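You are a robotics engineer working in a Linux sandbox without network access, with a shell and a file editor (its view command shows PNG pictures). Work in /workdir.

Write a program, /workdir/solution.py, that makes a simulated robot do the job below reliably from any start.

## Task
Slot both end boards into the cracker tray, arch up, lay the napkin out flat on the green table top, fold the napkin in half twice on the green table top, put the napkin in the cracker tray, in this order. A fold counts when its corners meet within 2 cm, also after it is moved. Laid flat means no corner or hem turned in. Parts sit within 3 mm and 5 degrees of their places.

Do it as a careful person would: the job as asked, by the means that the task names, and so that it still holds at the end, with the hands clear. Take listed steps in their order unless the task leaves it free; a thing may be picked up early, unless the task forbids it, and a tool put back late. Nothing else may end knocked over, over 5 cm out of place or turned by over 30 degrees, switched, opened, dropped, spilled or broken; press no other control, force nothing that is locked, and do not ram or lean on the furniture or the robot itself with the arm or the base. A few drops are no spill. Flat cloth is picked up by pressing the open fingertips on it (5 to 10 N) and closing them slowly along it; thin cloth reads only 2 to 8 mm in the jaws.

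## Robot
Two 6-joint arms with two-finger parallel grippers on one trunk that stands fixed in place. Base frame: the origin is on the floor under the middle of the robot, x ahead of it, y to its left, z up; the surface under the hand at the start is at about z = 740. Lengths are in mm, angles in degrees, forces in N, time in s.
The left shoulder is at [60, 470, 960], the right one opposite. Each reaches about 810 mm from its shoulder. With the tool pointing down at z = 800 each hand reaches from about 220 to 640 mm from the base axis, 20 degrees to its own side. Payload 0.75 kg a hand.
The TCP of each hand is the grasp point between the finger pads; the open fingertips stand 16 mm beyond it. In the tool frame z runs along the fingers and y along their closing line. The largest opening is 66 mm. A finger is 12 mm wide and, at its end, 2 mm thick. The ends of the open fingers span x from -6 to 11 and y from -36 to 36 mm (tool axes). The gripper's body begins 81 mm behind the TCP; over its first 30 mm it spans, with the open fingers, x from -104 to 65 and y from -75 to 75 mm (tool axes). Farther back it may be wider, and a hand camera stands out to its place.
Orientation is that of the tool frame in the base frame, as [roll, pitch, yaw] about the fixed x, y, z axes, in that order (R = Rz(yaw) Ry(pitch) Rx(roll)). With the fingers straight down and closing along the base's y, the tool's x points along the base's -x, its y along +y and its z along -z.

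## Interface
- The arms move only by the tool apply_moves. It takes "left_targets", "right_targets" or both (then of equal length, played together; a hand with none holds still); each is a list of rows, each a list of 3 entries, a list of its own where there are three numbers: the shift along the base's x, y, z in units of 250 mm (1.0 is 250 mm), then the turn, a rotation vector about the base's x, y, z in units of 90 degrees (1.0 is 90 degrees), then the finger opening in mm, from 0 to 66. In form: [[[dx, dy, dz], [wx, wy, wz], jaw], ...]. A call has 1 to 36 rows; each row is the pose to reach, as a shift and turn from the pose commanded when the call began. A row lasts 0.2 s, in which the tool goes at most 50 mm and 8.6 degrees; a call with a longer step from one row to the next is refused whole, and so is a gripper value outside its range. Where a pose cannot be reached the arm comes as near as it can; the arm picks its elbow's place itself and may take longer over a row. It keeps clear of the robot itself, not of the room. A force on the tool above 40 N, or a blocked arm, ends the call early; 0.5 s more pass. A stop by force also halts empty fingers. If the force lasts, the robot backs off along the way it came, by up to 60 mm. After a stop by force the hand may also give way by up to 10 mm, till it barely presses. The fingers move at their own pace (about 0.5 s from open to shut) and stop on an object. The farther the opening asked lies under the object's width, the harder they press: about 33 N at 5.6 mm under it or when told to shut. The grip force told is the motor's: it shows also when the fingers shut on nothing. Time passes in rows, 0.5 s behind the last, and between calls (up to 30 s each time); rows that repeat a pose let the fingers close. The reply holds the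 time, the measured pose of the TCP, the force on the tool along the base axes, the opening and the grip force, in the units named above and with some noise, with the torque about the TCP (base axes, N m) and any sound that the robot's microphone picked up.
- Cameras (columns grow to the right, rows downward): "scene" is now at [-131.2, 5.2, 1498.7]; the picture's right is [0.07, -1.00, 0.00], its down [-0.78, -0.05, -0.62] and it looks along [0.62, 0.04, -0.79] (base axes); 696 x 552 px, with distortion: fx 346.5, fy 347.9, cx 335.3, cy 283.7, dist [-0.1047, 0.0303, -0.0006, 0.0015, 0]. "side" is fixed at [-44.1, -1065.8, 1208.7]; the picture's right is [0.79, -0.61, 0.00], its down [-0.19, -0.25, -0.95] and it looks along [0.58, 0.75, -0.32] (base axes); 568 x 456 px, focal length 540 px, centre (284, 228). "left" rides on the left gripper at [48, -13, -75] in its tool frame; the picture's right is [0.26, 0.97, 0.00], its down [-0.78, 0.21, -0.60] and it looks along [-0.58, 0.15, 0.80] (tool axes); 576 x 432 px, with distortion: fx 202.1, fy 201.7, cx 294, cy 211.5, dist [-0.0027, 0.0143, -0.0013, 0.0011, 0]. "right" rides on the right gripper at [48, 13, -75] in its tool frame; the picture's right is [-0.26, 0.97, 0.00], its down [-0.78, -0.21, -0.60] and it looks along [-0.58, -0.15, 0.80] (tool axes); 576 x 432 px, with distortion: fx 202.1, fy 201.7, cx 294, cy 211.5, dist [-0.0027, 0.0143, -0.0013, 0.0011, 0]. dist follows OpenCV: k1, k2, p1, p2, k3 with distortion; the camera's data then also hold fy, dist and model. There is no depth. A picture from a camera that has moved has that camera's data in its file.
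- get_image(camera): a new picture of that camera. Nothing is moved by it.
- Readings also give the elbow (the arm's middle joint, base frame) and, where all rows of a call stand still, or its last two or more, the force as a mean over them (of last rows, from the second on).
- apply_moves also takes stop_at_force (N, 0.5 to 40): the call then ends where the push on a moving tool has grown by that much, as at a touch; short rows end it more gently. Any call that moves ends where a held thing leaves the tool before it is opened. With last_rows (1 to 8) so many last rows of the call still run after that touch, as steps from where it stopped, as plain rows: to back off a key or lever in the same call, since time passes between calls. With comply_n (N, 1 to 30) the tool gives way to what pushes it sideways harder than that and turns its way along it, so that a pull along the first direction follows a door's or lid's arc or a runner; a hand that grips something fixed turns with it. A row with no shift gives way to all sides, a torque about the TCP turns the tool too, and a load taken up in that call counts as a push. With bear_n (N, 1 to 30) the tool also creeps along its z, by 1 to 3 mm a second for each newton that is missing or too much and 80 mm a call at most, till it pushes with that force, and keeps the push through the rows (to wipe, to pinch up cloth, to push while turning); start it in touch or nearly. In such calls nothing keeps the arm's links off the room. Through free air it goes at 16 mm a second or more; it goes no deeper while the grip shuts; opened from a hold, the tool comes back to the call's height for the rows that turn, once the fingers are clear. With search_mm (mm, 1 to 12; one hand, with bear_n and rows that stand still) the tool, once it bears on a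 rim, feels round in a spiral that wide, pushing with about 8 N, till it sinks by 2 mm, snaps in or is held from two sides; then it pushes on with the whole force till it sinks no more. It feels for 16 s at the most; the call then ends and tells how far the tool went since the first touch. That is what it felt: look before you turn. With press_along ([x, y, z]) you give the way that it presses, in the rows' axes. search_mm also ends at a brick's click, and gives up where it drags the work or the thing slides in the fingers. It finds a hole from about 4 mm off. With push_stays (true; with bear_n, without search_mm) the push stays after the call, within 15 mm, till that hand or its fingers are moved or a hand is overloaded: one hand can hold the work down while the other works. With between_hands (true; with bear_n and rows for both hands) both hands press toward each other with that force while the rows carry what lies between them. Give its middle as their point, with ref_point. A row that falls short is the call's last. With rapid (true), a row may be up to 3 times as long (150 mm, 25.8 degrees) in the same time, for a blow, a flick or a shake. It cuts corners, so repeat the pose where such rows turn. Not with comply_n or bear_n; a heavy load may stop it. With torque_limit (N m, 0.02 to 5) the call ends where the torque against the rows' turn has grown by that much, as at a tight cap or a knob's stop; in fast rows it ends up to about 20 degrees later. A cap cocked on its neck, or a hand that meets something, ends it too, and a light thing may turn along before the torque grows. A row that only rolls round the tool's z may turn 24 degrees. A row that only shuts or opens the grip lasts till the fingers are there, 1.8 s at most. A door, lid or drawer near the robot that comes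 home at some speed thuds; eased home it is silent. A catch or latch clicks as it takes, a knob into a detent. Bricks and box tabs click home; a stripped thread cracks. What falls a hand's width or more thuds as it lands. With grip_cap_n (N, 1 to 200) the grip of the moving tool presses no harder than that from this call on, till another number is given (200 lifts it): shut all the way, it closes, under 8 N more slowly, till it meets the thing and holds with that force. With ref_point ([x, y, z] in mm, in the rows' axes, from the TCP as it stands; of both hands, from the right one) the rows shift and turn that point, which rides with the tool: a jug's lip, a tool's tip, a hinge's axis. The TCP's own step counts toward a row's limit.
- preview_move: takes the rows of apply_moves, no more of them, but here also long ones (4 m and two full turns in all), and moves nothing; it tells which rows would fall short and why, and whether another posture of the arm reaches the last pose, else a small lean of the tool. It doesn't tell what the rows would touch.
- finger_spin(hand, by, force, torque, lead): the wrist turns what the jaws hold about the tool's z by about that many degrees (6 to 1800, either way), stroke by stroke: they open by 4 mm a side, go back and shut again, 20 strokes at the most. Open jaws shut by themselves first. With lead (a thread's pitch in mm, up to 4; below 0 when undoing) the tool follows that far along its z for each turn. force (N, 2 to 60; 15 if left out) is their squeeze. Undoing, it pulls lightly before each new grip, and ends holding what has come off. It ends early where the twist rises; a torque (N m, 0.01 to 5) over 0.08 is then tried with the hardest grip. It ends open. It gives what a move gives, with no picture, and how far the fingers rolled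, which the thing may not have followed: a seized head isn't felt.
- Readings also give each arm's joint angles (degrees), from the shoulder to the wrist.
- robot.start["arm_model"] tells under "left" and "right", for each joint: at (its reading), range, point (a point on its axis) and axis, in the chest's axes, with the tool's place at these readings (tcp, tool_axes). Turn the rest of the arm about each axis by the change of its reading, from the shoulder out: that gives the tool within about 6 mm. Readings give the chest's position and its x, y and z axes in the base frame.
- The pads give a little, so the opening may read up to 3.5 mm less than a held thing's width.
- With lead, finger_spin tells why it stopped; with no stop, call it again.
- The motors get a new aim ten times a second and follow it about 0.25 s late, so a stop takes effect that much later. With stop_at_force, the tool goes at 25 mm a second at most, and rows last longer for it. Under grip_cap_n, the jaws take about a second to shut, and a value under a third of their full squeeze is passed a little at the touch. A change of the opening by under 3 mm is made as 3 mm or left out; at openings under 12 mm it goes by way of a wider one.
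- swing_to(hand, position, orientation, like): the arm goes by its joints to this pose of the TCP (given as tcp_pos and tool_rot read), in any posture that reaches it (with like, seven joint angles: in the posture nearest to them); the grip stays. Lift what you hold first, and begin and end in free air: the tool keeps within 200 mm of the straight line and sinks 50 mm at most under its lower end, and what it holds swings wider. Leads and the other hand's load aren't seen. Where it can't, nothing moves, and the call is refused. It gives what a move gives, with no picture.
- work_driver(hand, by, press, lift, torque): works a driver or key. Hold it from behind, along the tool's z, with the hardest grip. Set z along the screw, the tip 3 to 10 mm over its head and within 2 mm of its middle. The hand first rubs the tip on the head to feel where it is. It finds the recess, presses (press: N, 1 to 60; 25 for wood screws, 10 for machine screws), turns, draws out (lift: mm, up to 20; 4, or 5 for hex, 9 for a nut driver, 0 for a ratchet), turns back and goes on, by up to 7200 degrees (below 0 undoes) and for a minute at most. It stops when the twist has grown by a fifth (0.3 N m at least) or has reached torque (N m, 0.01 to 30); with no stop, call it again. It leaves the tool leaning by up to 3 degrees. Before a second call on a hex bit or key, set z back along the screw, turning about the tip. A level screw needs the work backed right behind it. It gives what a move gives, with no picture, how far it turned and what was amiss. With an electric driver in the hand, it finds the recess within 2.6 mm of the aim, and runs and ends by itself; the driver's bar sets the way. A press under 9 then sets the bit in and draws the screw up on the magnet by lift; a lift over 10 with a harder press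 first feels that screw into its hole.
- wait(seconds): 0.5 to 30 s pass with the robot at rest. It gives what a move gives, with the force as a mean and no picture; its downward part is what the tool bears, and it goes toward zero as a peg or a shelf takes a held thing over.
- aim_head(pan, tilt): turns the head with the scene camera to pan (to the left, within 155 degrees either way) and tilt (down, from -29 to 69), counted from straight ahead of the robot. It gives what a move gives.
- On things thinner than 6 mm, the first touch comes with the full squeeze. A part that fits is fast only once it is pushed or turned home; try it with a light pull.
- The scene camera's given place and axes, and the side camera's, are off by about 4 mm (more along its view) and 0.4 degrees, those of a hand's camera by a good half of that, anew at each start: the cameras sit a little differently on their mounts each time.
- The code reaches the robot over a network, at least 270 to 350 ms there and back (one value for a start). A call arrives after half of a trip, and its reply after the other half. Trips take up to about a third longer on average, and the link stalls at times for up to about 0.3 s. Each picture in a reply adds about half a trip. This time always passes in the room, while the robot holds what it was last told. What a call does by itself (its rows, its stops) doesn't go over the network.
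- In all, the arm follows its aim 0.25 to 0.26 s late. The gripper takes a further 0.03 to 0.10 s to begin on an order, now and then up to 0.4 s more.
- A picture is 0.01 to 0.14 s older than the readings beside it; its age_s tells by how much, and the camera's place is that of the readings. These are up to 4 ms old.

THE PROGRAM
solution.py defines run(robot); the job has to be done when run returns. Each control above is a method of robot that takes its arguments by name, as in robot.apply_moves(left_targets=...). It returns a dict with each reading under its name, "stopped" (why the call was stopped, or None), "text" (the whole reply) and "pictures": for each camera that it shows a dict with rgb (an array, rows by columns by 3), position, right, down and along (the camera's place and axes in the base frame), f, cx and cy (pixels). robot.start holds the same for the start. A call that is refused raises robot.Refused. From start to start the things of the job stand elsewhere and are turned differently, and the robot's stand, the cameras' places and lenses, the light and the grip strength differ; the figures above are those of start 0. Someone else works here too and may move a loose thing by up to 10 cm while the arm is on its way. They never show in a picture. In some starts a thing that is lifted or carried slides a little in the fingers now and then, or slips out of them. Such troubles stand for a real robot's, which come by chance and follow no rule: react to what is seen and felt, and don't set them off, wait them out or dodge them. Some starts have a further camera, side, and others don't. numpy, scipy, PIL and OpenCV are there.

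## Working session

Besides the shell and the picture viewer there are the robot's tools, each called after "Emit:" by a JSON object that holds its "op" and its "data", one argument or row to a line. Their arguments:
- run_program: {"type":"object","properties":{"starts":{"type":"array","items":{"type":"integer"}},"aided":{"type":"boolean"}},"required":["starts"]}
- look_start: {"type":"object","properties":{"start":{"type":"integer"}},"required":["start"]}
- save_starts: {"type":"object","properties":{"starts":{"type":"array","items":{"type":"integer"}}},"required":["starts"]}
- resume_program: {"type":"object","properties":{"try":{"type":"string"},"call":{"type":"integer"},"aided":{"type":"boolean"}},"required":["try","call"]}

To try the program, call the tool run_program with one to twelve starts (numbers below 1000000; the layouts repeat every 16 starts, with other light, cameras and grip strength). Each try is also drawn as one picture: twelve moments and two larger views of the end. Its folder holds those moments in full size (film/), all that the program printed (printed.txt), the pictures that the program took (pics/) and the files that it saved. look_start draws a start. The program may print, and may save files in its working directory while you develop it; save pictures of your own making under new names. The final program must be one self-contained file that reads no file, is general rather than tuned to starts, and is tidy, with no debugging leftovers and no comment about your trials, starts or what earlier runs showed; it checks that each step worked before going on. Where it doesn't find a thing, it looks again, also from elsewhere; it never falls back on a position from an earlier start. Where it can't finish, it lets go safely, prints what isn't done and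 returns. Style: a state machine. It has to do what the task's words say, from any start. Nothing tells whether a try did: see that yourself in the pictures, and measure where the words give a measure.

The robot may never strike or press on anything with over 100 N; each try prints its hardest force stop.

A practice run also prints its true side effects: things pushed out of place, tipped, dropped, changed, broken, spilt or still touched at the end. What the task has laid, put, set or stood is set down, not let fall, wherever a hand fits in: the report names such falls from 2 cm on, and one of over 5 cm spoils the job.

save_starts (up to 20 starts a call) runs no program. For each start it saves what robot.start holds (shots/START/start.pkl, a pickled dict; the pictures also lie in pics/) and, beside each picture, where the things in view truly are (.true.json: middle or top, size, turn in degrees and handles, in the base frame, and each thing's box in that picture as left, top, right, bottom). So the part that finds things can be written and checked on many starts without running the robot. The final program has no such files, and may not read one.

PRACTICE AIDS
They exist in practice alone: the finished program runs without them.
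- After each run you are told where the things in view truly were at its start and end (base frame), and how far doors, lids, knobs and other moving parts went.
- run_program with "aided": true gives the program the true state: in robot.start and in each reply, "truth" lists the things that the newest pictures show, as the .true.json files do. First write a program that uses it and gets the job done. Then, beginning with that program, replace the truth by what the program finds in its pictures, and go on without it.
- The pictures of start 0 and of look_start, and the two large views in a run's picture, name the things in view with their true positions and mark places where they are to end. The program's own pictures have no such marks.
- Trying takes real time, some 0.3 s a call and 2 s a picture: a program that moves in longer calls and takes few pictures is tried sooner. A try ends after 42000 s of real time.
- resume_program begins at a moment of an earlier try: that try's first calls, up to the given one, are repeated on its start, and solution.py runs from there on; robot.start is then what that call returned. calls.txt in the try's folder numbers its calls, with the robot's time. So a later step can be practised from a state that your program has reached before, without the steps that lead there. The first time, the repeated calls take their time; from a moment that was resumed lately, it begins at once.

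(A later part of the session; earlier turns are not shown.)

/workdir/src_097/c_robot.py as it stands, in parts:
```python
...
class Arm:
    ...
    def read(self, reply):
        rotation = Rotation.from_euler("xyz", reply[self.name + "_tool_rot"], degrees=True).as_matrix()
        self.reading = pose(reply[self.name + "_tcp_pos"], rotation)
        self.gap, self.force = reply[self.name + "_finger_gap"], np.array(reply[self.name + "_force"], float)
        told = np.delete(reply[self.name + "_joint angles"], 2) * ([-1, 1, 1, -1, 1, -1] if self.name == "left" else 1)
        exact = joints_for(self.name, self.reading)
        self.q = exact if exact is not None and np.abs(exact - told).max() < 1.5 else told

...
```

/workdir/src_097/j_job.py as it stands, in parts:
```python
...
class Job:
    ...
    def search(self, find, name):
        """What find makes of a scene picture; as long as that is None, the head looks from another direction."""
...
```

View /workdir/runs/098_start1089/film.png

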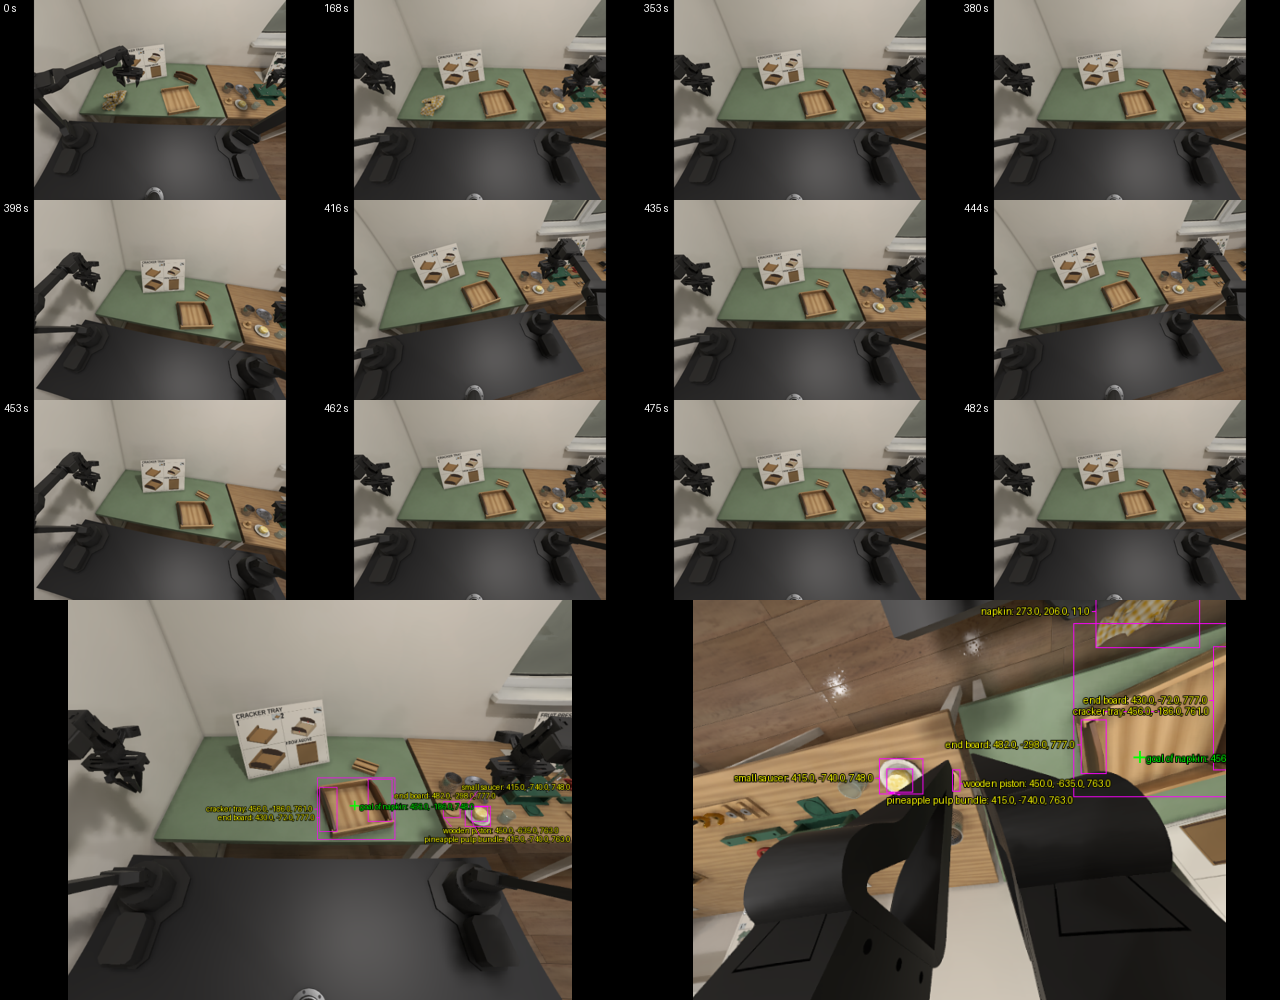

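```bash
cd /workdir && cat > dev/m1.py <<'E'
import glob,re,sys
for d in sorted(glob.glob('/workdir/runs/09[4-9]_*')+glob.glob('/workdir/runs/1[0-9][0-9]_*')):
    try: L=open(d+'/dev.txt').read().split('\n')
    except: continue
    s=int(d.split('start')[1])
    if s%16 not in (1,7): continue
    print('##',d.split('/')[-1],s%16)
    for i,l in enumerate(L):
        if '] lay end' in l and 'stretched' in ''.join(L[i-2:i]):
            span=re.search(r'span (\d+)',''.join(L[i-2:i])).group(1)
            v=[x for x in L[:i] if 'VIEW' in x][-1]; c=[x for x in L[:i] if 'cloth [[' in x][-1]; e=[x for x in L[:i] if 'edges' in x][-1]
            nxt=[x for x in L[i:] if 'laid out' in x or 'SETBACK' in x][:1]
            # next spread view
            j=[k for k in range(i,len(L)) if '===== spread' in L[k]][:1]
            v2=[x for x in L[j[0]:] if 'VIEW' in x or 'SETBACK' in x][:1] if j else ['']
            o=lambda x:(re.search(r'open (\S+)',x) or [0,'--'])[1]
            print('  t%s'%l.split()[1][1:],'area',re.search(r'area (\S+)',c).group(1),'open',o(v),'edge',re.search(r'\((\S+),',e).group(1) if '(' in e else None,'span',span,re.search(r'end \[.*?\] line \d+ travel \[.*?\] run \d+',l).group(0),'->',o(nxt[0]) if nxt else '', '->',o(v2[0]) if v2 else '')
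E
python3 dev/m1.py
```

```text
## 094_start103 7
  t188 area 0.33 open 0.35 edge 5.8 span 277 end [320.  50.] line 90 travel [-1.  0.] run 360 -> 0.57 -> 0.57
  t239 area 0.55 open 0.57 edge 1.6 span 295 end [650.  38.] line 90 travel [1. 0.] run 410 -> 0.99 -> 0.99
  t792 area 0.31 open 0.30 edge 6.5 span 263 end [320.  50.] line 90 travel [-1.  0.] run 360 -> 0.42 -> 0.42
  t843 area 0.43 open 0.42 edge 4.7 span 206 end [640.  26.] line 90 travel [1. 0.] run 410 -> 0.50 -> 0.50
  t894 area 0.52 open 0.50 edge 5.3 span 201 end [320.  38.] line 90 travel [-1.  0.] run 360 -> 0.83 -> 0.83
  t946 area 0.85 open 0.83 edge 3.8 span 256 end [320.  50.] line 90 travel [-1.  0.] run 360 -> 0.92 -> 0.92
## 094_start97 1
  t230 area 0.42 open 0.42 edge 4.8 span 148 end [240. 158.] line 90 travel [-1.  0.] run 350 -> 0.42 -> 0.65
  t302 area 0.67 open 0.65 edge 3.3 span 272 end [240. 158.] line 90 travel [-1.  0.] run 385 -> 0.70 -> 0.89
  t458 area 0.89 open 0.85 edge 1.4 span 285 end [240. 158.] line 90 travel [-1.  0.] run 385 -> 0.74 -> 0.88
  t611 area 0.91 open 0.85 edge 1.4 span 290 end [240. 146.] line 90 travel [-1.  0.] run 385 -> 0.75 -> 0.89
  t764 area 0.90 open 0.85 edge 1.8 span 293 end [240. 146.] line 90 travel [-1.  0.] run 385 -> 0.74 -> 0.88
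  t915 area 0.91 open 0.86 edge 1.6 span 296 end [240. 146.] line 90 travel [-1.  0.] run 385 -> 0.76 -> 0.88
  t1066 area 0.90 open 0.85 edge 1.4 span 290 end [240. 146.] line 90 travel [-1.  0.] run 385 -> 0.72 -> 0.90
  t1217 area 0.90 open 0.85 edge 1.3 span 299 end [240. 158.] line 90 travel [-1.  0.] run 385 -> 0.70 -> 0.85
  t1367 area 0.91 open 0.86 edge 1.7 span 307 end [240. 146.] line 90 travel [-1.  0.] run 385 -> 0.75 -> 0.87
## 095_start113 1
  t195 area 0.47 open 0.47 edge 4.8 span 191 end [240. 158.] line 90 travel [-1.  0.] run 350 -> 0.30 -> --
## 095_start119 7
  t171 area 0.34 open 0.35 edge 5.7 span 213 end [320.  38.] line 90 travel [-1.  0.] run 360 -> 0.48 -> 0.48
  t227 area 0.49 open 0.48 edge 4.4 span 269 end [650.  50.] line 90 travel [1. 0.] run 410 -> 0.54 -> 0.54
  t278 area 0.55 open 0.54 edge 4.9 span 303 end [320.  50.] line 90 travel [-1.  0.] run 360 -> 0.59 -> 0.59
  t326 area 0.58 open 0.59 edge 1.8 span 290 end [650.  38.] line 90 travel [1. 0.] run 410 -> 1.00 -> 1.00
## 096_start129 1
  t189 area 0.50 open 0.50 edge 4.9 span 165 end [320. 122.] line 90 travel [-1.  0.] run 360 -> 0.70 -> 0.70
  t268 area 0.61 open 0.59 edge 1.9 span 301 end [242. 146.] line 90 travel [-1.  0.] run 385 -> 0.76 -> 1.00
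## 098_start1009 1
  t231 area 0.44 open 0.45 edge 5.0 span 196 end [320.  98.] line 90 travel [-1.  0.] run 360 -> 0.53 -> 0.53
  t282 area 0.51 open 0.53 edge 4.1 span 296 end [240. 158.] line 90 travel [-1.  0.] run 385 -> 0.63 -> 0.57
  t353 area 0.57 open 0.57 edge 4.9 span 302 end [240. 158.] line 90 travel [-1.  0.] run 385 -> 0.73 -> 0.87
  t516 area 0.99 open 0.96 edge 1.0 span 301 end [240. 158.] line 90 travel [-1.  0.] run 385 -> 0.69 -> 0.98
  t850 area 0.75 open 0.72 edge 3.3 span 294 end [240. 158.] line 90 travel [-1.  0.] run 385 -> 0.75 -> 0.99
  t1125 area 0.34 open 0.33 edge 4.3 span 216 end [320. 134.] line 90 travel [-1.  0.] run 360 -> 0.77 -> 0.77
  t1203 area 0.64 open 0.62 edge 4.0 span 293 end [240. 158.] line 90 travel [-1.  0.] run 385 -> 0.81 -> 1.00
  t1542 area 0.28 open 0.28 edge 3.5 span 171 end [350. 134.] line 80 travel [-1.   0.2] run 360 -> 0.38 -> 0.38
  t1590 area 0.38 open 0.38 edge 5.3 span 164 end [320. 110.] line 90 travel [-1.  0.] run 360 -> 0.38 -> 0.38
  t1640 area 0.39 open 0.38 edge 5.9 span 189 end [320. 134.] line 90 travel [-1.  0.] run 360 -> 0.39 -> 0.39
## 098_start1015 7
  t160 area 0.34 open 0.35 edge 7.2 span 173 end [320.  38.] line 90 travel [-1.  0.] run 360 -> 0.56 -> 0.56
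  t210 area 0.55 open 0.56 edge 1.6 span 298 end [650.  38.] line 90 travel [1. 0.] run 410 -> 0.98 -> 0.98
## 098_start1025 1
  t240 area 0.46 open 0.46 edge 5.0 span 191 end [320. 122.] line 90 travel [-1.  0.] run 360 -> 0.57 -> 0.57
  t292 area 0.58 open 0.57 edge 5.5 span 238 end [320. 122.] line 90 travel [-1.  0.] run 360 -> 0.71 -> 0.71
  t346 area 0.73 open 0.71 edge 2.3 span 281 end [238. 158.] line 90 travel [-1.  0.] run 385 -> 0.69 -> 0.99
  t545 area 1.02 open 0.99 edge 1.2 span 293 end [238. 158.] line 90 travel [-1.  0.] run 385 -> 0.77 -> 0.98
  t887 area 1.01 open 0.96 edge 0.9 span 290 end [238. 158.] line 90 travel [-1.  0.] run 385 -> 0.72 -> 0.99
  t1760 area 0.31 open 0.29 edge 4.8 span 176 end [350. 134.] line 80 travel [-1.   0.2] run 360 -> 0.46 -> 0.46
  t1814 area 0.45 open 0.46 edge 5.1 span 241 end [320. 134.] line 90 travel [-1.  0.] run 360 -> 0.63 -> 0.63
## 098_start1041 1
  t197 area 0.41 open 0.41 edge 5.4 span 181 end [320. 122.] line 90 travel [-1.  0.] run 360 -> 0.49 -> 0.49
  t247 area 0.48 open 0.49 edge 5.2 span 238 end [320. 122.] line 90 travel [-1.  0.] run 360 -> 0.70 -> 0.70
  t298 area 0.72 open 0.70 edge 4.2 span 279 end [238. 158.] line 90 travel [-1.  0.] run 385 -> 0.78 -> 0.87
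  t571 area 1.01 open 0.98 edge 0.5 span 287 end [238. 158.] line 90 travel [-1.  0.] run 385 -> 0.75 -> 0.98
## 098_start1057 1
  t204 area 0.42 open 0.42 edge 4.8 span 211 end [320. 122.] line 90 travel [-1.  0.] run 360 -> 0.53 -> 0.53
  t257 area 0.52 open 0.53 edge 2.8 span 259 end [320. 122.] line 90 travel [-1.  0.] run 360 -> 0.74 -> 0.74
  t637 area 0.62 open 0.62 edge 1.1 span 283 end [240. 158.] line 90 travel [-1.  0.] run 385 -> 0.72 -> 1.00
  t907 area 0.99 open 0.96 edge 0.8 span 295 end [240. 158.] line 90 travel [-1.  0.] run 385 -> 0.75 -> 0.98
  t1197 area 0.79 open 0.77 edge 3.4 span 289 end [240. 158.] line 90 travel [-1.  0.] run 385 -> 0.75 -> 0.99
  t1662 area 0.49 open 0.47 edge 2.4 span 248 end [320. 134.] line 90 travel [-1.  0.] run 360 -> 0.46 -> 0.46
  t1737 area 0.48 open 0.47 edge 4.0 span 294 end [240. 158.] line 90 travel [-1.  0.] run 385 -> 0.31 -> --
## 098_start1073 1
  t286 area 0.52 open 0.52 edge 4.3 span 171 end [320. 122.] line 90 travel [-1.  0.] run 360 -> 0.65 -> 0.65
  t366 area 0.56 open 0.55 edge 1.5 span 233 end [320. 122.] line 90 travel [-1.  0.] run 360 -> 0.79 -> 0.79
  t454 area 0.96 open 0.92 edge 0.8 span 298 end [238. 158.] line 90 travel [-1.  0.] run 385 -> 0.80 -> 0.96
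  t520 area 1.00 open 0.96 edge 0.7 span 301 end [238. 158.] line 90 travel [-1.  0.] run 385 -> 0.81 -> 0.99
  t1018 area 0.27 open 0.26 edge 6.7 span 146 end [350. 122.] line 80 travel [-1.   0.2] run 360 -> 0.36 -> 0.36
  t1070 area 0.37 open 0.36 edge 7.4 span 168 end [320. 122.] line 90 travel [-1.  0.] run 360 -> 0.46 -> 0.46
  t1118 area 0.47 open 0.46 edge 5.9 span 160 end [320.  98.] line 90 travel [-1.  0.] run 360 -> 0.68 -> 0.68
  t1170 area 0.69 open 0.68 edge 1.8 span 260 end [320. 134.] line 90 travel [-1.  0.] run 360 -> 0.91 -> 0.91
  t1644 area 0.31 open 0.32 edge 4.3 span 294 end [238. 158.] line 90 travel [-1.  0.] run 385 -> 0.33 -> --
## 098_start1089 1
  t214 area 0.42 open 0.42 edge 5.6 span 186 end [320. 122.] line 90 travel [-1.  0.] run 360 -> 0.50 -> 0.50
  t268 area 0.49 open 0.50 edge 4.7 span 265 end [240. 158.] line 90 travel [-1.  0.] run 385 -> 0.38 -> --
## 098_start1105 1
  t249 area 0.44 open 0.44 edge 5.1 span 207 end [320.  98.] line 90 travel [-1.  0.] run 360 -> 0.54 -> 0.54
  t301 area 0.54 open 0.54 edge 4.7 span 293 end [240. 158.] line 90 travel [-1.  0.] run 385 -> 0.34 -> --
```

```bash
cd /workdir && for s in 1009 1025; do echo "#### $s"; grep -E "=====|VIEW|cloth \[\[" runs/098_start$s/dev.txt | awk '/===== spread/{f=1} f' | grep -v -E "===== (spread|check_fold)" | sed -E 's/^\[[0-9]+ t([0-9]+) r[0-9]+\]/\1/; s/stowed False near [0-9.]+//; s/ d \[.*\]//' | awk '/VIEW/{next} {print}' | cut -c1-175 | head -75; done
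```

```text
#### 1009
182    cloth [[327, 291], [549, 279], [552, 451], [345, 460]] len [223. 172. 207. 169.] blunt [48.  2. 36. 11.] rag [49. 76. 67. 42.] area 0.26 skew 3 flaws 19.2
182 ===== drag
201    cloth [[345, 93], [582, 44], [594, 321], [351, 324]] len [242. 277. 243. 231.] blunt [75. 16. 12.  8.] rag [45.  9. 55. 61.] area 0.44 skew -25 flaws 14.8
201 ===== hang
255    cloth [[265, 2], [445, -108], [615, 132], [356, 279]] len [211. 294. 298. 291.] blunt [69. 55.  6. 13.] rag [83. 35. 43. 50.] area 0.51 skew -24 flaws 13.5
255 ===== hang
297 ===== draw_back
302    cloth [[279, -42], [543, 79], [393, 390], [275, 334]] len [290. 346. 130. 376.] blunt [5. 4. 5. 7.] rag [ 3.  2. 99.  7.] area 0.62 skew 75 flaws 21.6
319 ===== tug
325    cloth [[264, -65], [582, -68], [594, 186], [383, 232]] len [318. 254. 216. 320.] blunt [14. 38. 53.  4.] rag [30. 39. 47. 16.] area 0.57 skew 55 flaws 13.0
325    cloth [[265, -65], [583, -68], [594, 186], [382, 232]] len [318. 254. 217. 319.] blunt [13. 38. 54.  3.] rag [31. 39. 49. 15.] area 0.57 skew 53 flaws 12.9
325 ===== hang
368 ===== draw_back
374    cloth [[277, -11], [557, 35], [490, 373], [278, 328]] len [283. 345. 216. 339.] blunt [2. 4. 1. 4.] rag [ 2.  2. 32.  3.] area 0.73 skew 34 flaws 13.0
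390 ===== tug
395    cloth [[319, -39], [634, -22], [639, 312], [345, 296]] len [316. 334. 295. 336.] blunt [4. 0. 1. 2.] rag [ 5.  6.  7. 23.] area 0.89 skew 45 flaws 5.1
395    cloth [[319, -39], [634, -22], [640, 312], [345, 296]] len [316. 334. 295. 336.] blunt [4. 0. 1. 2.] rag [ 5.  6.  7. 23.] area 0.89 skew 45 flaws 5.1
395 ===== shove
412 ===== draw_back
418    cloth [[280, 3], [551, 19], [548, 354], [278, 350]] len [271. 336. 270. 347.] blunt [3. 1. 1. 3.] rag [3. 7. 2. 4.] area 0.80 skew 13 flaws 7.6
433 ===== tug
438    cloth [[294, -18], [639, -17], [640, 328], [309, 326]] len [344. 345. 331. 344.] blunt [ 5.  6.  4. 43.] rag [ 4.  8. 19. 34.] area 0.98 skew 13 flaws 4.8
438    cloth [[294, -18], [638, -17], [640, 328], [308, 325]] len [344. 344. 331. 344.] blunt [ 5.  5.  4. 43.] rag [ 4.  9. 18. 34.] area 0.98 skew 13 flaws 4.8
438 ===== shove
455 ===== draw_back
460    cloth [[276, -4], [552, 2], [558, 338], [278, 342]] len [276. 336. 280. 345.] blunt [4. 0. 4. 8.] rag [4. 6. 4. 4.] area 0.82 skew 6 flaws 7.0
475 ===== tug
481    cloth [[297, -7], [638, 1], [643, 343], [303, 340]] len [342. 343. 340. 348.] blunt [ 5.  5.  1. 47.] rag [ 5.  6. 18. 31.] area 0.99 skew 16 flaws 5.2
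481    cloth [[297, -7], [639, 0], [643, 343], [303, 341]] len [342. 343. 340. 348.] blunt [ 5.  5.  1. 47.] rag [ 5.  7. 18. 30.] area 0.99 skew 15 flaws 5.2
481 ===== hang
534 ===== draw_back
539    cloth [[289, -24], [544, 4], [508, 347], [269, 319]] len [256. 345. 241. 343.] blunt [ 1.  8.  1. 13.] rag [ 2.  2. 29. 14.] area 0.73 skew 13 flaws 10.5
554 ===== tug
560    cloth [[295, -31], [639, -25], [642, 320], [303, 314]] len [344. 345. 340. 344.] blunt [ 6. 10.  3.  5.] rag [6. 7. 3. 6.] area 1.02 skew 17 flaws 1.4
560    cloth [[295, -31], [639, -25], [642, 320], [303, 314]] len [344. 345. 339. 344.] blunt [ 6. 10.  3.  5.] rag [6. 7. 3. 6.] area 1.02 skew 17 flaws 1.4
560 ===== shove
576 ===== draw_back
582    cloth [[280, -2], [580, 0], [590, 338], [282, 338]] len [299. 338. 308. 340.] blunt [3. 7. 1. 9.] rag [3. 3. 3. 7.] area 0.89 skew 9 flaws 4.7
596 ===== tug
602    cloth [[298, -24], [645, -12], [640, 332], [299, 323]] len [347. 344. 341. 346.] blunt [ 6. 11.  1.  2.] rag [7. 6. 1. 3.] area 1.02 skew 12 flaws 1.6
602    cloth [[298, -24], [645, -12], [641, 331], [299, 323]] len [347. 344. 341. 346.] blunt [ 6. 11.  1.  2.] rag [7. 6. 1. 3.] area 1.03 skew 12 flaws 1.6
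602 ===== smooth
602    cloth [[298, -24], [645, -12], [641, 332], [299, 323]] len [347. 344. 341. 347.] blunt [ 6. 11.  1.  2.] rag [7. 6. 1. 3.] area 1.02 skew 13 flaws 1.6
602 ===== turn_bias
633    cloth [[306, 29], [652, 42], [649, 345], [315, 342]] len [346. 304. 334. 313.] blunt [11.  2.  4.  2.] rag [3. 4. 3. 9.] area 0.90 skew 15 flaws 4.2
633 ===== shove
648 ===== draw_back
654    cloth [[281, 3], [578, 5], [588, 337], [279, 343]] len [297. 332. 309. 340.] blunt [1. 2. 5. 9.] rag [2. 6. 4. 8.] area 0.88 skew 2 flaws 4.9
668 ===== tug
674    cloth [[302, -17], [640, -9], [644, 334], [299, 330]] len [338. 343. 346. 347.] blunt [7. 1. 4. 4.] rag [3. 7. 4. 5.] area 1.02 skew 9 flaws 0.8
674    cloth [[302, -17], [640, -9], [644, 334], [299, 330]] len [338. 343. 346. 347.] blunt [7. 2. 4. 4.] rag [3. 7. 4. 5.] area 1.02 skew 10 flaws 0.8
674 ===== turn_bias
703    cloth [[338, -2], [659, 144], [642, 350], [311, 336]] len [353. 208. 331. 339.] blunt [21. 11.  1.  9.] rag [ 9. 65.  7. 10.] area 0.77 skew 68 flaws 13.8
703 ===== shove
718 ===== draw_back
724    cloth [[282, -1], [575, 43], [595, 332], [277, 344]] len [296. 290. 318. 345.] blunt [ 4.  2.  4. 11.] rag [ 4. 34.  4. 12.] area 0.80 skew 34 flaws 5.7
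739 ===== tug
745    cloth [[311, -35], [637, -16], [648, 326], [307, 307]] len [326. 342. 341. 341.] blunt [ 5. 43.  2.  4.] rag [35. 35.  2.  6.] area 0.92 skew 32 flaws 6.2
765    cloth [[323, -44], [657, 7], [647, 326], [302, 306]] len [338. 319. 346. 351.] blunt [ 7. 32.  1.  7.] rag [24. 33.  4.  5.] area 0.94 skew 28 flaws 4.6
765 ===== turn
793    cloth [[320, 40], [668, 75], [641, 331], [297, 324]] len [350. 258. 344. 284.] blunt [55. 40.  3.  7.] rag [55. 65.  6. 40.] area 0.73 skew -14 flaws 8.8
793 ===== hang
822    cloth [[472, -52], [716, 181], [510, 368], [261, 178]] len [337. 277. 314. 313.] blunt [56. 46.  5. 16.] rag [39. 35. 28. 43.] area 0.75 skew -34 flaws 7.1
822 ===== hang
865 ===== draw_back
870    cloth [[280, -14], [542, -23], [554, 320], [292, 326]] len [262. 343. 262. 340.] blunt [3. 3. 3. 1.] rag [5. 2. 3. 6.] area 0.78 skew 3 flaws 8.4
886 ===== tug
891    cloth [[296, -9], [639, -8], [643, 335], [295, 337]] len [343. 343. 348. 346.] blunt [5. 4. 2. 5.] rag [3. 4. 2. 6.] area 1.03 skew 1 flaws 0.6
891    cloth [[296, -9], [638, -8], [644, 335], [295, 337]] len [342. 343. 348. 346.] blunt [5. 4. 2. 4.] rag [3. 4. 2. 6.] area 1.03 skew 2 flaws 0.5
891 ===== fold
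951    cloth [[361, 19], [532, 19], [521, 208], [340, 196]] len [170. 190. 182. 177.] blunt [ 2. 19.  9. 25.] rag [ 9. 12. 15. 22.] area 0.27 skew -14 flaws 19.0
951 ===== aim
975    cloth [[388, 18], [571, 95], [503, 259], [333, 193]] len [198. 178. 183. 183.] blunt [19. 13. 13. 11.] rag [ 9.  9. 11.  9.] area 0.29 skew 10 flaws 18.5
975 ===== aim
998    cloth [[411, 35], [581, 117], [519, 277], [332, 211]] len [188. 172. 199. 193.] blunt [19. 10.  2. 18.] rag [15.  9.  9. 10.] area 0.30 skew -2 flaws 18.3
#### 1025
190    cloth [[327, 291], [549, 278], [553, 458], [345, 457]] len [222. 179. 207. 167.] blunt [49.  2. 40.  9.] rag [49. 31. 27. 42.] area 0.27 skew 10 flaws 19.1
190 ===== drag
209    cloth [[359, 66], [585, 68], [592, 340], [353, 328]] len [226. 272. 239. 263.] blunt [67.  9. 11.  6.] rag [48.  9. 49. 39.] area 0.46 skew 11 flaws 14.2
209 ===== hang
264    cloth [[265, 58], [442, -94], [616, 188], [391, 320]] len [233. 331. 261. 291.] blunt [48. 41. 14. 36.] rag [35. 25. 21. 35.] area 0.58 skew -43 flaws 11.3
264 ===== hang
318    cloth [[352, -53], [624, -25], [609, 285], [337, 256]] len [274. 310. 274. 309.] blunt [2. 3. 3. 1.] rag [14.  8.  2.  6.] area 0.73 skew 24 flaws 7.4
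318 ===== hang
362 ===== draw_back
367    cloth [[274, -18], [524, -27], [559, 290], [277, 316]] len [250. 319. 283. 334.] blunt [ 5. 14.  1. 13.] rag [14. 15.  4.  5.] area 0.74 skew -3 flaws 9.6
383 ===== tug
389    cloth [[278, -28], [605, -12], [637, 319], [285, 324]] len [327. 332. 352. 351.] blunt [ 5.  5.  4. 11.] rag [4. 7. 1. 3.] area 1.00 skew 35 flaws 2.2
411    cloth [[294, -35], [637, -15], [632, 325], [285, 315]] len [343. 340. 347. 350.] blunt [ 2.  5.  2. 12.] rag [4. 6. 3. 3.] area 1.03 skew 11 flaws 1.3
411 ===== shove
427 ===== draw_back
433    cloth [[273, -16], [575, -7], [577, 334], [272, 327]] len [302. 341. 305. 343.] blunt [ 4.  3.  2. 15.] rag [2. 4. 3. 4.] area 0.89 skew 12 flaws 4.4
448 ===== tug
454    cloth [[294, -36], [631, -25], [637, 319], [288, 310]] len [338. 345. 349. 347.] blunt [ 2. 12.  2. 14.] rag [11.  7.  2.  5.] area 1.02 skew 13 flaws 1.7
475    cloth [[307, -43], [652, 2], [634, 324], [286, 308]] len [348. 323. 349. 351.] blunt [ 6. 10.  1. 14.] rag [ 8. 10.  2.  5.] area 1.00 skew 14 flaws 2.3
475 ===== shove
492 ===== draw_back
498    cloth [[273, -15], [576, -4], [574, 337], [273, 327]] len [304. 341. 301. 341.] blunt [ 3.  4.  2. 13.] rag [4. 4. 2. 6.] area 0.89 skew 15 flaws 4.5
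513 ===== tug
519    cloth [[292, -32], [632, -29], [639, 319], [293, 312]] len [340. 347. 346. 344.] blunt [ 3. 15.  1. 13.] rag [13.  6.  2.  6.] area 1.02 skew 12 flaws 2.1
519    cloth [[292, -32], [632, -29], [639, 319], [293, 312]] len [340. 347. 346. 344.] blunt [ 3. 15.  1. 13.] rag [13.  6.  2.  6.] area 1.02 skew 12 flaws 2.1
519 ===== hang
561 ===== draw_back
566    cloth [[278, -6], [562, 11], [548, 355], [275, 334]] len [285. 344. 274. 340.] blunt [ 1.  4.  1. 11.] rag [2. 4. 4. 4.] area 0.83 skew 19 flaws 7.2
582 ===== tug
588    cloth [[288, -31], [631, -32], [638, 316], [293, 310]] len [342. 348. 345. 341.] blunt [ 3. 14.  2. 16.] rag [11.  5.  2.  8.] area 1.02 skew 12 flaws 1.9
588    cloth [[288, -31], [630, -32], [638, 316], [293, 310]] len [342. 348. 345. 341.] blunt [ 2. 13.  2. 16.] rag [11.  5.  2.  8.] area 1.02 skew 12 flaws 1.9
588 ===== shove
605 ===== draw_back
610    cloth [[275, -17], [578, -7], [578, 332], [271, 326]] len [304. 340. 307. 343.] blunt [ 3.  4.  1. 16.] rag [4. 4. 3. 7.] area 0.90 skew 9 flaws 4.2
625 ===== tug
631    cloth [[293, -34], [635, -30], [638, 318], [294, 309]] len [342. 348. 344. 343.] blunt [ 3. 13.  2. 16.] rag [11.  5.  3.  7.] area 1.02 skew 11 flaws 1.9
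631    cloth [[293, -34], [635, -30], [638, 318], [294, 309]] len [342. 348. 344. 343.] blunt [ 3. 13.  1. 16.] rag [11.  5.  2.  6.] area 1.02 skew 11 flaws 1.9
631 ===== smooth
650    cloth [[292, -34], [635, -30], [638, 318], [294, 309]] len [343. 348. 343. 343.] blunt [ 3. 13.  1. 13.] rag [11.  5.  2.  5.] area 1.02 skew 12 flaws 1.8
650 ===== turn_bias
680    cloth [[302, 12], [663, 76], [649, 329], [319, 350]] len [367. 253. 331. 339.] blunt [28.  4.  3.  4.] rag [ 9. 35.  8. 18.] area 0.86 skew 31 flaws 9.3
680 ===== shove
696 ===== draw_back
701    cloth [[275, 5], [573, 0], [588, 329], [274, 347]] len [298. 330. 315. 342.] blunt [ 2.  2.  2. 11.] rag [3. 7. 7. 5.] area 0.88 skew -7 flaws 4.8
716 ===== tug
722    cloth [[289, -22], [628, -19], [635, 318], [286, 325]] len [339. 337. 348. 347.] blunt [4. 6. 2. 5.] rag [5. 8. 3. 3.] area 1.02 skew 1 flaws 0.9
744    cloth [[292, -24], [640, -15], [633, 319], [287, 323]] len [348. 334. 346. 347.] blunt [6. 2. 2. 4.] rag [ 2. 10.  2.  6.] area 1.02 skew -4 flaws 1.2
744 ===== turn
773    cloth [[312, -14], [607, -7], [660, 301], [317, 332]] len [295. 312. 345. 346.] blunt [ 9. 14. 37. 16.] rag [24. 24. 25.  8.] area 0.87 skew 22 flaws 5.2
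773 ===== shove
788 ===== draw_back
794    cloth [[276, -32], [602, 21], [542, 355], [278, 310]] len [330. 339. 268. 342.] blunt [ 4.  4.  2. 11.] rag [ 2.  5. 30.  5.] area 0.88 skew 35 flaws 7.8
810 ===== tug
815    cloth [[294, -51], [627, -34], [634, 308], [293, 296]] len [334. 342. 341. 347.] blunt [ 6. 18.  3. 10.] rag [15.  9.  3.  8.] area 0.99 skew 24 flaws 2.6
815    cloth [[294, -50], [628, -34], [633, 308], [293, 296]] len [334. 343. 341. 346.] blunt [ 5. 19.  3. 10.] rag [15. 11.  3.  7.] area 0.99 skew 23 flaws 2.7
815 ===== shove
832 ===== draw_back
838    cloth [[274, -21], [580, -1], [581, 333], [273, 326]] len [307. 334. 308. 347.] blunt [ 4.  2.  2. 14.] rag [2. 3. 5. 6.] area 0.90 skew 19 flaws 3.9
853 ===== tug
859    cloth [[299, -20], [634, -3], [637, 341], [294, 326]] len [336. 344. 343. 346.] blunt [ 5.  8.  2. 12.] rag [7. 4. 2. 6.] area 1.01 skew 22 flaws 1.4
859    cloth [[299, -20], [635, -3], [637, 341], [294, 326]] len [336. 344. 343. 346.] blunt [ 5.  8.  2. 12.] rag [7. 4. 2. 6.] area 1.01 skew 22 flaws 1.4
859 ===== hang
905 ===== draw_back
910    cloth [[272, -13], [545, 3], [526, 350], [280, 327]] len [273. 347. 246. 340.] blunt [ 6.  9.  3. 13.] rag [ 3.  3. 12.  7.] area 0.77 skew 24 flaws 10.0
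926 ===== tug
932    cloth [[290, -21], [637, -21], [642, 326], [299, 320]] len [347. 347. 342. 341.] blunt [ 7. 11.  1.  1.] rag [4. 5. 2. 4.] area 1.02 skew 14 flaws 1.6
932    cloth [[290, -21], [637, -21], [642, 326], [299, 320]] len [347. 347. 342. 341.] blunt [ 7. 11.  1.  1.] rag [4. 5. 2. 4.] area 1.02 skew 14 flaws 1.6
932 ===== turn
964    cloth [[332, 3], [674, 112], [643, 345], [305, 358]] len [360. 235. 337. 355.] blunt [23.  4.  2. 18.] rag [ 9. 37. 18. 14.] area 0.85 skew 19 flaws 11.1
964 ===== shove
981 ===== draw_back
987    cloth [[274, -1], [562, 25], [590, 303], [276, 351]] len [289. 279. 317. 352.] blunt [ 4.  0.  3. 18.] rag [ 4. 20.  7.  5.] area 0.81 skew 5 flaws 6.7
1002 ===== tug
1008    cloth [[304, -38], [647, -26], [641, 320], [302, 310]] len [343. 346. 339. 348.] blunt [13.  2.  1.  3.] rag [7. 7. 2. 7.] area 1.02 skew 10 flaws 1.5
1008    cloth [[304, -38], [647, -26], [641, 320], [302, 310]] len [343. 346. 339. 348.] blunt [13.  3.  1.  3.] rag [6. 7. 2. 7.] area 1.02 skew 10 flaws 1.5
```

```bash
cd /workdir/dev && python3 k3.py 098 096 | cut -c1-190; cd ..; for s in 1009 1025 1057 1073 1041 1013 1010; do echo "## $s"; awk '/===== fold/{f=1} /===== check_fold/{f=0} f' runs/098_start$s/dev.txt | grep -E "lay end|take|released|follow" | sed -E 's/^\[[0-9]+ t([0-9]+) r[0-9]+\]/\1/; s/F \[[^]]*\] gap [0-9.]+ fl [-0-9.]+//g; s/ d \[.*\]//' | cut -c1-170 | grep -v "follow.*1[0-9][0-9][0-9]\.\]"; done
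```

```text
 9 131.0 own I1 O2 skew -4 sm0 flatz  1  1  1  1 blunt  3  2  0  3 f1z  1  2  2  1 I-O (  2, -1) | T(  2, -4, 1) I( -3, -2, 2) O(  5,  1, 2)
10 123.0 own I1 O2 skew-11 sm0 flatz  1  1  1  1 blunt  3  4  3  5 f1z  1  2  1  1 I-O (  8, -8) | T(  3, -9, 1) I( -4, -9, 1) O(  5, -9, 1)
10 130.0 own I1 O2 skew -4 sm2 flatz  1  5  1  4 blunt  6  0  4  5 f1z  4  9  1  1 I-O (  3, -3) | T(  1, -2, 3) I( -5, -3, 5) O(  4,  2, 6)
11 120.0 own I1 O0 skew -4 sm0 flatz  2  2  6  1 blunt  3  1  1  2 f1z  1  2  8  1 I-O (  0, -4) | T(  4, -4, 1) I( -2,  1, 2) O(  8,  5, 1)
11 121.0 own I1 O2 skew -5 sm1 flatz  1  1  1  2 blunt  5  2  2  8 f1z  1  1  2  1 I-O (  3,  1) | T(  5, -2, 1) I( -3, -3, 2) O(  4,  5, 4)
11 1008.0 own I1 O2 skew-10 sm0 flatz  1  1  1  1 blunt  2  0  1  7 f1z  1  2  3  3 I-O (  2, -4) | T(  2, -5, 1) I( -5, -6, 1) O(  5, -1, 1)
13 128.0 own I1 O2 skew -8 sm0 flatz  4  1  3  1 blunt  4  5  2  4 f1z  1  3  4  1 I-O (  0, -2) | T(  5,  0, 0) I( -2, -5, 1) O(  9,  2, 2)
13 1013.1 own I1 O2 skew -4 sm0 flatz  1  1  1  1 blunt  6  1  3  8 f1z  1  1  1  1 I-O (  4, -2) | T(  4, -4, 1) I( -3,  4, 2) O(  7,  9, 2)
14 127.1 own I1 O0 skew  4 sm1 flatz  3  5  1  6 blunt  7  3  4  7 f1z  4  7  1  1 I-O (  3,  2) | T(  1,  2, 0) I(  0,  9, 0) O( 10,  9, 2)
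14 1073.0 own I1 O2 skew  2 sm0 flatz  1  1  2  1 blunt  3  2  3  3 f1z  3  4  3  1 I-O (  3, -3) | T(  2, -3, 0) I( -9, -1, 2) O(  3,  7, 3)
16 124.0 own I1 O2 skew -0 sm0 flatz  1  1  1  2 blunt  4  1  2  5 f1z  1  1  3  1 I-O (  7,  1) | T(  7,  1, 0) I(  2, -8, 0) O( 12,  4, 4)
16 1011.0 own I1 O2 skew -5 sm0 flatz  1  1  1  1 blunt  4  2  2  4 f1z  1  2  1  1 I-O (  5, -2) | T(  0, -7, 1) I( -6, -6, 2) O(  6,  5, 3)
16 1041.0 own I3 O2 skew -8 sm0 flatz  1  1  1  1 blunt  2  1  4  8 f1z  1  1  6  5 I-O (  5,  0) | T(  7, -7, 1) I( -3,  2, 2) O(  4,  9, 2)
18 126.0 own I1 O2 skew-14 sm1 flatz  1  1 11  8 blunt  3  3  4  9 f1z  1  1 14  1 I-O ( -4,-14) | T(  1, -9, 1) I( -3,  4, 1) O( 10,  5, 9)
19 120.1 own I3 O2 skew -3 sm1 flatz  5  1  4  5 blunt  9  1  1  6 f1z  1  1  6  1 I-O (  3,  0) | T(  4, -5, 1) I( -4,  8, 2) O( 10, 13, 4)
21 122.1 own I1 O0 skew  4 sm0 flatz  1  1  1  1 blunt  2  1  5  3 f1z  1  2  2  1 I-O (  6, -3) | T(  4, -1, 0) I(  9, 19, 1) O( 14, 14, 2)
21 1015.0 own I1 O2 skew -4 sm0 flatz  2  1  2  1 blunt  6  1  3  3 f1z  1  1  2  1 I-O ( 20,-18) | T(  0,-20, 0) I( -4,  0, 2) O(-10,-19, 1)
22 1010.0 own I1 O2 skew -5 sm0 flatz  1  1  1  1 blunt  6  4  2  2 f1z 11 12  1  1 I-O (  2, -4) | T( 11,-13,-3) I(  1,-19, 4) O( 11,-16,10)
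26 1013.2 own I1 O2 skew -6 sm0 flatz  1  1  1  1 blunt  3  3  4  4 f1z  2  1  1  1 I-O (  1, -1) | T( 11,  2, 0) I(  3,  3, 5) O( 18, 19, 1)
33 129.0 own I3 O0 skew -1 sm0 flatz  1  1  1  1 blunt  2  2  6  6 f1z  1  1  1  1 I-O ( -2,  4) | T(  2,  1, 0) I(-14,  0,11) O( 17,  2, 1)
34 1013.0 own I1 O2 skew-11 sm0 flatz  1  1  1  1 blunt  3  1  1  8 f1z  1  1  1  1 I-O (  7, -2) | T(  6, -4, 1) I( -5, -9, 3) O( 10, 21, 4)
36 1073.1 own I0 O1 skew -5 sm0 flatz -3  1  1  0 blunt  5  5  3  4 f1z  1  1  3  4 I-O (  7, -1) | T(  4, -9, 1) I( -4,-12, 9) O( 11, 20, 0)
42 1057.0 own I0 O1 skew  6 sm2 flatz  1  6  1  2 blunt  5  5  4  4 f1z  1  7  1  1 I-O (  7, -2) | T( -3, -2, 6) I(-12, 39, 2) O(  7, 18, 5)
42 1025.0 own I1 O2 skew 10 sm2 flatz  1  1  1  2 blunt  9  3  3  1 f1z  4  3  1  1 I-O (  2, -1) | T( 10, -2, 0) I( 23, 20,-3) O( 34, 25,-3)
44 1009.1 own I3 O2 skew -3 sm1 flatz  1  5  1  0 blunt  6  3  4  3 f1z  3  6  1  1 I-O (  5, -6) | T(  6, -8, 4) I( 27, 19,-2) O( 37, 22,-2)
55 127.0 own I1 O2 skew-14 sm0 flatz  3  1  1  1 blunt  8  3  6  4 f1z  1  1  1  2 I-O ( 52,-26) | T( 14,-30, 0) I( 37, 20, 0) O(  7, -7, 1)
73 1009.0 own I2 O1 skew  2 sm1 flatz  4  1  1  0 blunt  5  4  2  4 f1z  1  1  1  1 I-O ( 24,  7) | T( 32,  6, 0) I( 51, 24, 0) O( 45, 58, 1)
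74 122.0 own I1 O2 skew -3 sm0 flatz  1  1  1  1 blunt  3  0  3  6 f1z  1  1  1  1 I-O (  5,-12) | T(-21, -8, 0) I( 38, 37, 0) O( 42, 31, 0)
## 1009
891 lay end [360. 194.] line 90 travel [-1.  0.] run 225
891 take l [469. 323.] yaw -90 lean 0 r [467.   9.] yaw 90 lean 20
912 follow l tip [481. 319. 760.]  r tip [476.  19. 759.]  (346,-19,2) (324,324,1) (624,339,1) (621,-9,1) top 39 open 0.85
916 follow l tip [580. 351. 907.]  r tip [582.  38. 907.]  (583,13,29) (574,353,16) (578,364,10) (582,20,15) top 184 open 0.10
920 follow l tip [363. 350. 741.]  r tip [369.  42. 754.]  (475,10,1) (485,356,1) (509,363,1) (508,16,1) top 32 open 0.46
922 released (475,13,1) (485,357,1) (509,364,1) (508,19,1) top 20 open 0.49
943 follow l tip [377.  36. 761.]  (475,13,1) (520,71,2) (526,37,1) (507,19,1) top 50 open 0.28
946 released (475,13,1) (520,71,2) (526,37,1) (507,19,1) top 48 open 0.28
1244 lay end [360. 194.] line 90 travel [-1.  0.] run 225
1244 take l [464. 310.] yaw -88 lean 5 r [475.   5.] yaw 104 lean 25
1266 follow l tip [473. 308. 756.]  r tip [480.   9. 757.]  (630,-16,6) (347,-20,1) (316,322,1) (619,331,1) top 32 open 0.88
1270 follow l tip [582. 346. 907.]  r tip [581.  46. 903.]  (596,12,24) (597,26,25) (584,366,12) (591,357,13) top 184 open 0.12
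1273 follow l tip [361. 347. 747.]  r tip [361.  43. 749.]  (485,5,6) (482,16,3) (506,357,1) (512,352,1) top 25 open 0.47
1276 released (485,6,6) (479,15,3) (506,358,1) (511,352,1) top 23 open 0.48
1296 follow l tip [372.  38. 757.]  (485,7,7) (479,15,3) (517,38,1) (506,35,1) top 34 open 0.27
1300 released (483,6,7) (477,14,3) (514,36,1) (504,33,1) top 35 open 0.26
## 1025
1188 lay end [360. 194.] line 90 travel [-1.  0.] run 225
1188 take l [476. 307.] yaw -90 lean 5 r [473.   2.] yaw 102 lean 25
1209 follow l tip [485. 306. 757.]  r tip [481.  10. 761.]  (629,-21,1) (630,324,1) (326,328,3) (332,-16,1) top 35 open 0.91
1214 follow l tip [581. 345. 908.]  r tip [588.  44. 912.]  (597,14,20) (576,357,13) (574,361,12) (571,23,24) top 185 open 0.10
1217 follow l tip [362. 348. 746.]  r tip [364.  44. 753.]  (499,10,4) (514,356,1) (511,358,1) (489,13,4) top 30 open 0.48
1220 released (497,11,3) (513,357,1) (511,358,1) (487,13,4) top 22 open 0.50
1241 follow l tip [375.  37. 758.]  (497,11,4) (510,33,1) (521,38,2) (487,13,4) top 32 open 0.28
1244 released (497,11,4) (510,33,1) (521,38,1) (487,13,4) top 23 open 0.28
## 1057
1240 lay end [360. 194.] line 90 travel [-1.  0.] run 225
1240 take l [469. 299.] yaw -90 lean 5 r [465.  -5.] yaw 102 lean 20
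1260 follow l tip [479. 294. 760.]  r tip [471.  -1. 756.]  (623,315,1) (325,318,2) (319,-27,1) (615,-28,6) top 37 open 0.89
1265 follow l tip [583. 345. 909.]  r tip [584.  46. 909.]  (581,363,16) (579,360,15) (592,25,14) (593,24,23) top 186 open 0.10
1269 follow l tip [362. 346. 743.]  r tip [359.  43. 743.]  (513,361,1) (506,364,1) (510,21,1) (506,18,7) top 20 open 0.49
1272 released (513,362,1) (506,364,1) (509,21,1) (506,18,7) top 20 open 0.52
1292 follow l tip [369.  36. 758.]  (497,60,3) (516,40,6) (509,21,1) (506,19,7) top 34 open 0.26
1296 released (497,60,3) (516,39,6) (509,21,1) (506,19,7) top 29 open 0.26
## 1073
633 lay end [360. 194.] line 90 travel [-1.  0.] run 225
633 take l [468. 305.] yaw -91 lean 5 r [464.  -4.] yaw -91 lean 10
664 follow l tip [481. 303. 760.]  r tip [478.   4. 766.]  (620,-27,1) (626,321,2) (322,328,1) (322,-18,1) top 43 open 0.88
668 follow l tip [582. 348. 908.]  r tip [584.  39. 904.]  (592,22,18) (583,360,12) (583,364,12) (593,26,23) top 185 open 0.10
672 follow l tip [362. 348. 745.]  r tip [361.  42. 748.]  (511,18,3) (513,365,3) (510,368,1) (509,22,3) top 24 open 0.49
674 released (511,18,4) (512,365,3) (509,368,1) (509,22,3) top 21 open 0.50
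695 follow l tip [370.  40. 758.]  (511,18,1) (500,20,3) (511,27,4) (509,21,1) top 32 open 0.25
698 released (511,18,1) (500,20,3) (512,28,4) (509,21,1) top 18 open 0.25
1259 lay end [360. 194.] line 90 travel [-1.  0.] run 225
1259 take l [468. 305.] yaw -92 lean 5 r [459.  -4.] yaw -92 lean 10
1280 follow l tip [479. 303. 760.]  r tip [466.   4. 762.]  (625,319,1) (323,326,1) (311,-11,1) (608,-28,1) top 38 open 0.88
1284 follow l tip [584. 348. 907.]  r tip [580.  38. 900.]  (591,361,13) (592,355,17) (586,33,8) (583,19,21) top 184 open 0.10
1288 follow l tip [361. 349. 745.]  r tip [362.  41. 747.]  (512,366,3) (503,367,4) (507,28,1) (511,19,1) top 23 open 0.50
1291 released (511,366,3) (504,367,4) (507,28,1) (511,19,1) top 22 open 0.50
1311 follow l tip [372.  39. 759.]  (502,14,9) (517,48,1) (507,27,1) (511,18,2) top 33 open 0.26
1314 released (503,15,10) (518,47,1) (507,27,1) (511,18,2) top 21 open 0.26
## 1041
632 lay end [360. 194.] line 90 travel [-1.  0.] run 225
632 take l [467. 292.] yaw -89 lean 5 r [471. -11.] yaw -77 lean 15
649 follow l tip [476. 290. 758.]  r tip [484.  -2. 765.]  (632,-37,1) (332,-37,1) (321,306,1) (618,309,1) top 38 open 0.89
653 follow l tip [582. 347. 907.]  r tip [584.  43. 906.]  (611,15,15) (583,24,11) (582,362,14) (593,358,13) top 184 open 0.11
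657 follow l tip [361. 345. 745.]  r tip [361.  44. 746.]  (512,11,1) (505,19,1) (505,358,5) (511,357,6) top 22 open 0.51
660 released (512,11,1) (505,19,1) (505,358,5) (510,358,6) top 21 open 0.52
680 follow l tip [371.  36. 760.]  (511,11,2) (504,18,1) (508,27,3) (501,20,3) top 34 open 0.27
683 released (511,11,2) (504,18,1) (508,27,3) (501,20,3) top 19 open 0.27
## 1013
337 lay end [300. 110.] line 90 travel [-1.  0.] run 225
337 take l [442. 208.] yaw -90 lean 5 r [ 443. -103.] yaw -90 lean 0
357 follow l tip [454. 203. 761.]  r tip [451. -95. 760.]  (604,-121,1) (604,227,1) (306,236,1) (298,-109,1) top 38 open 0.89
361 follow l tip [523. 265. 905.]  r tip [520. -46. 903.]  (538,-60,7) (520,287,10) (521,288,13) (533,-52,6) top 183 open 0.10
365 follow l tip [300. 266. 745.]  r tip [301. -44. 753.]  (457,-60,1) (458,288,1) (450,290,1) (451,-55,1) top 29 open 0.49
368 released (457,-60,1) (457,288,1) (450,290,1) (451,-55,1) top 21 open 0.50
388 follow l tip [311. -43. 760.]  (457,-59,2) (446,-64,4) (461,-34,4) (451,-55,1) top 38 open 0.27
392 released (457,-59,2) (446,-64,4) (461,-34,5) (451,-55,1) top 22 open 0.27
829 lay end [310. 110.] line 90 travel [-1.  0.] run 225
829 take l [441. 204.] yaw -90 lean 5 r [ 439. -104.] yaw -90 lean 0
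848 follow l tip [450. 197. 761.]  r tip [448. -97. 761.]  (599,-126,1) (601,222,1) (304,229,1) (296,-113,1) top 37 open 0.88
852 follow l tip [534. 267. 907.]  r tip [534. -45. 907.]  (547,-60,12) (531,283,12) (532,286,16) (544,-49,22) top 184 open 0.09
856 follow l tip [311. 264. 745.]  r tip [310. -44. 748.]  (466,-63,1) (467,284,1) (462,286,1) (462,-58,1) top 24 open 0.49
859 released (466,-62,1) (466,284,1) (462,286,1) (462,-58,1) top 21 open 0.49
879 follow l tip [320. -40. 759.]  (466,-62,2) (459,-54,3) (469,-49,4) (462,-58,1) top 35 open 0.26
884 released (466,-62,2) (459,-54,3) (469,-49,3) (462,-58,1) top 19 open 0.26
1459 lay end [300. 110.] line 90 travel [-1.  0.] run 225
1459 take l [446. 205.] yaw -91 lean 5 r [ 443. -105.] yaw -91 lean 0
1479 follow l tip [455. 199. 760.]  r tip [455. -99. 762.]  (603,-126,1) (601,220,1) (307,229,1) (305,-118,1) top 37 open 0.87
1483 follow l tip [522. 263. 908.]  r tip [526. -48. 905.]  (544,-61,8) (522,280,20) (521,285,14) (540,-53,20) top 186 open 0.10
1487 follow l tip [300. 265. 744.]  r tip [299. -44. 751.]  (455,-62,1) (455,283,1) (454,284,1) (443,-63,2) top 26 open 0.49
1490 released (455,-62,1) (454,283,1) (453,284,1) (444,-63,2) top 20 open 0.50
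1510 follow l tip [309. -41. 759.]  (455,-62,1) (447,-60,6) (462,-44,2) (444,-63,1) top 35 open 0.26
1514 released (455,-61,1) (447,-60,6) (462,-44,2) (444,-63,1) top 23 open 0.26
## 1010
314 lay end [300. 110.] line 90 travel [-1.  0.] run 225
314 take l [426. 146.] yaw -91 lean 10 r [ 422. -168.] yaw -91 lean 0
332 follow l tip [440. 142. 763.]  r tip [ 434. -159.  765.]  (576,-196,1) (593,147,1) (295,167,1) (284,-178,1) top 40 open 0.88
336 follow l tip [525. 270. 908.]  r tip [525. -46. 909.]  (541,-65,16) (535,276,11) (531,280,12) (539,-49,15) top 185 open 0.08
340 follow l tip [302. 265. 746.]  r tip [299. -43. 752.]  (453,-65,13) (464,277,1) (462,281,1) (442,-52,11) top 26 open 0.49
343 released (453,-64,12) (464,277,1) (462,281,1) (443,-51,11) top 21 open 0.50
363 follow l tip [306. -43. 761.]  (453,-66,4) (443,-71,11) (453,-69,17) (442,-52,7) top 38 open 0.26
366 released (453,-65,4) (443,-71,11) (453,-68,17) (442,-52,7) top 18 open 0.26
```

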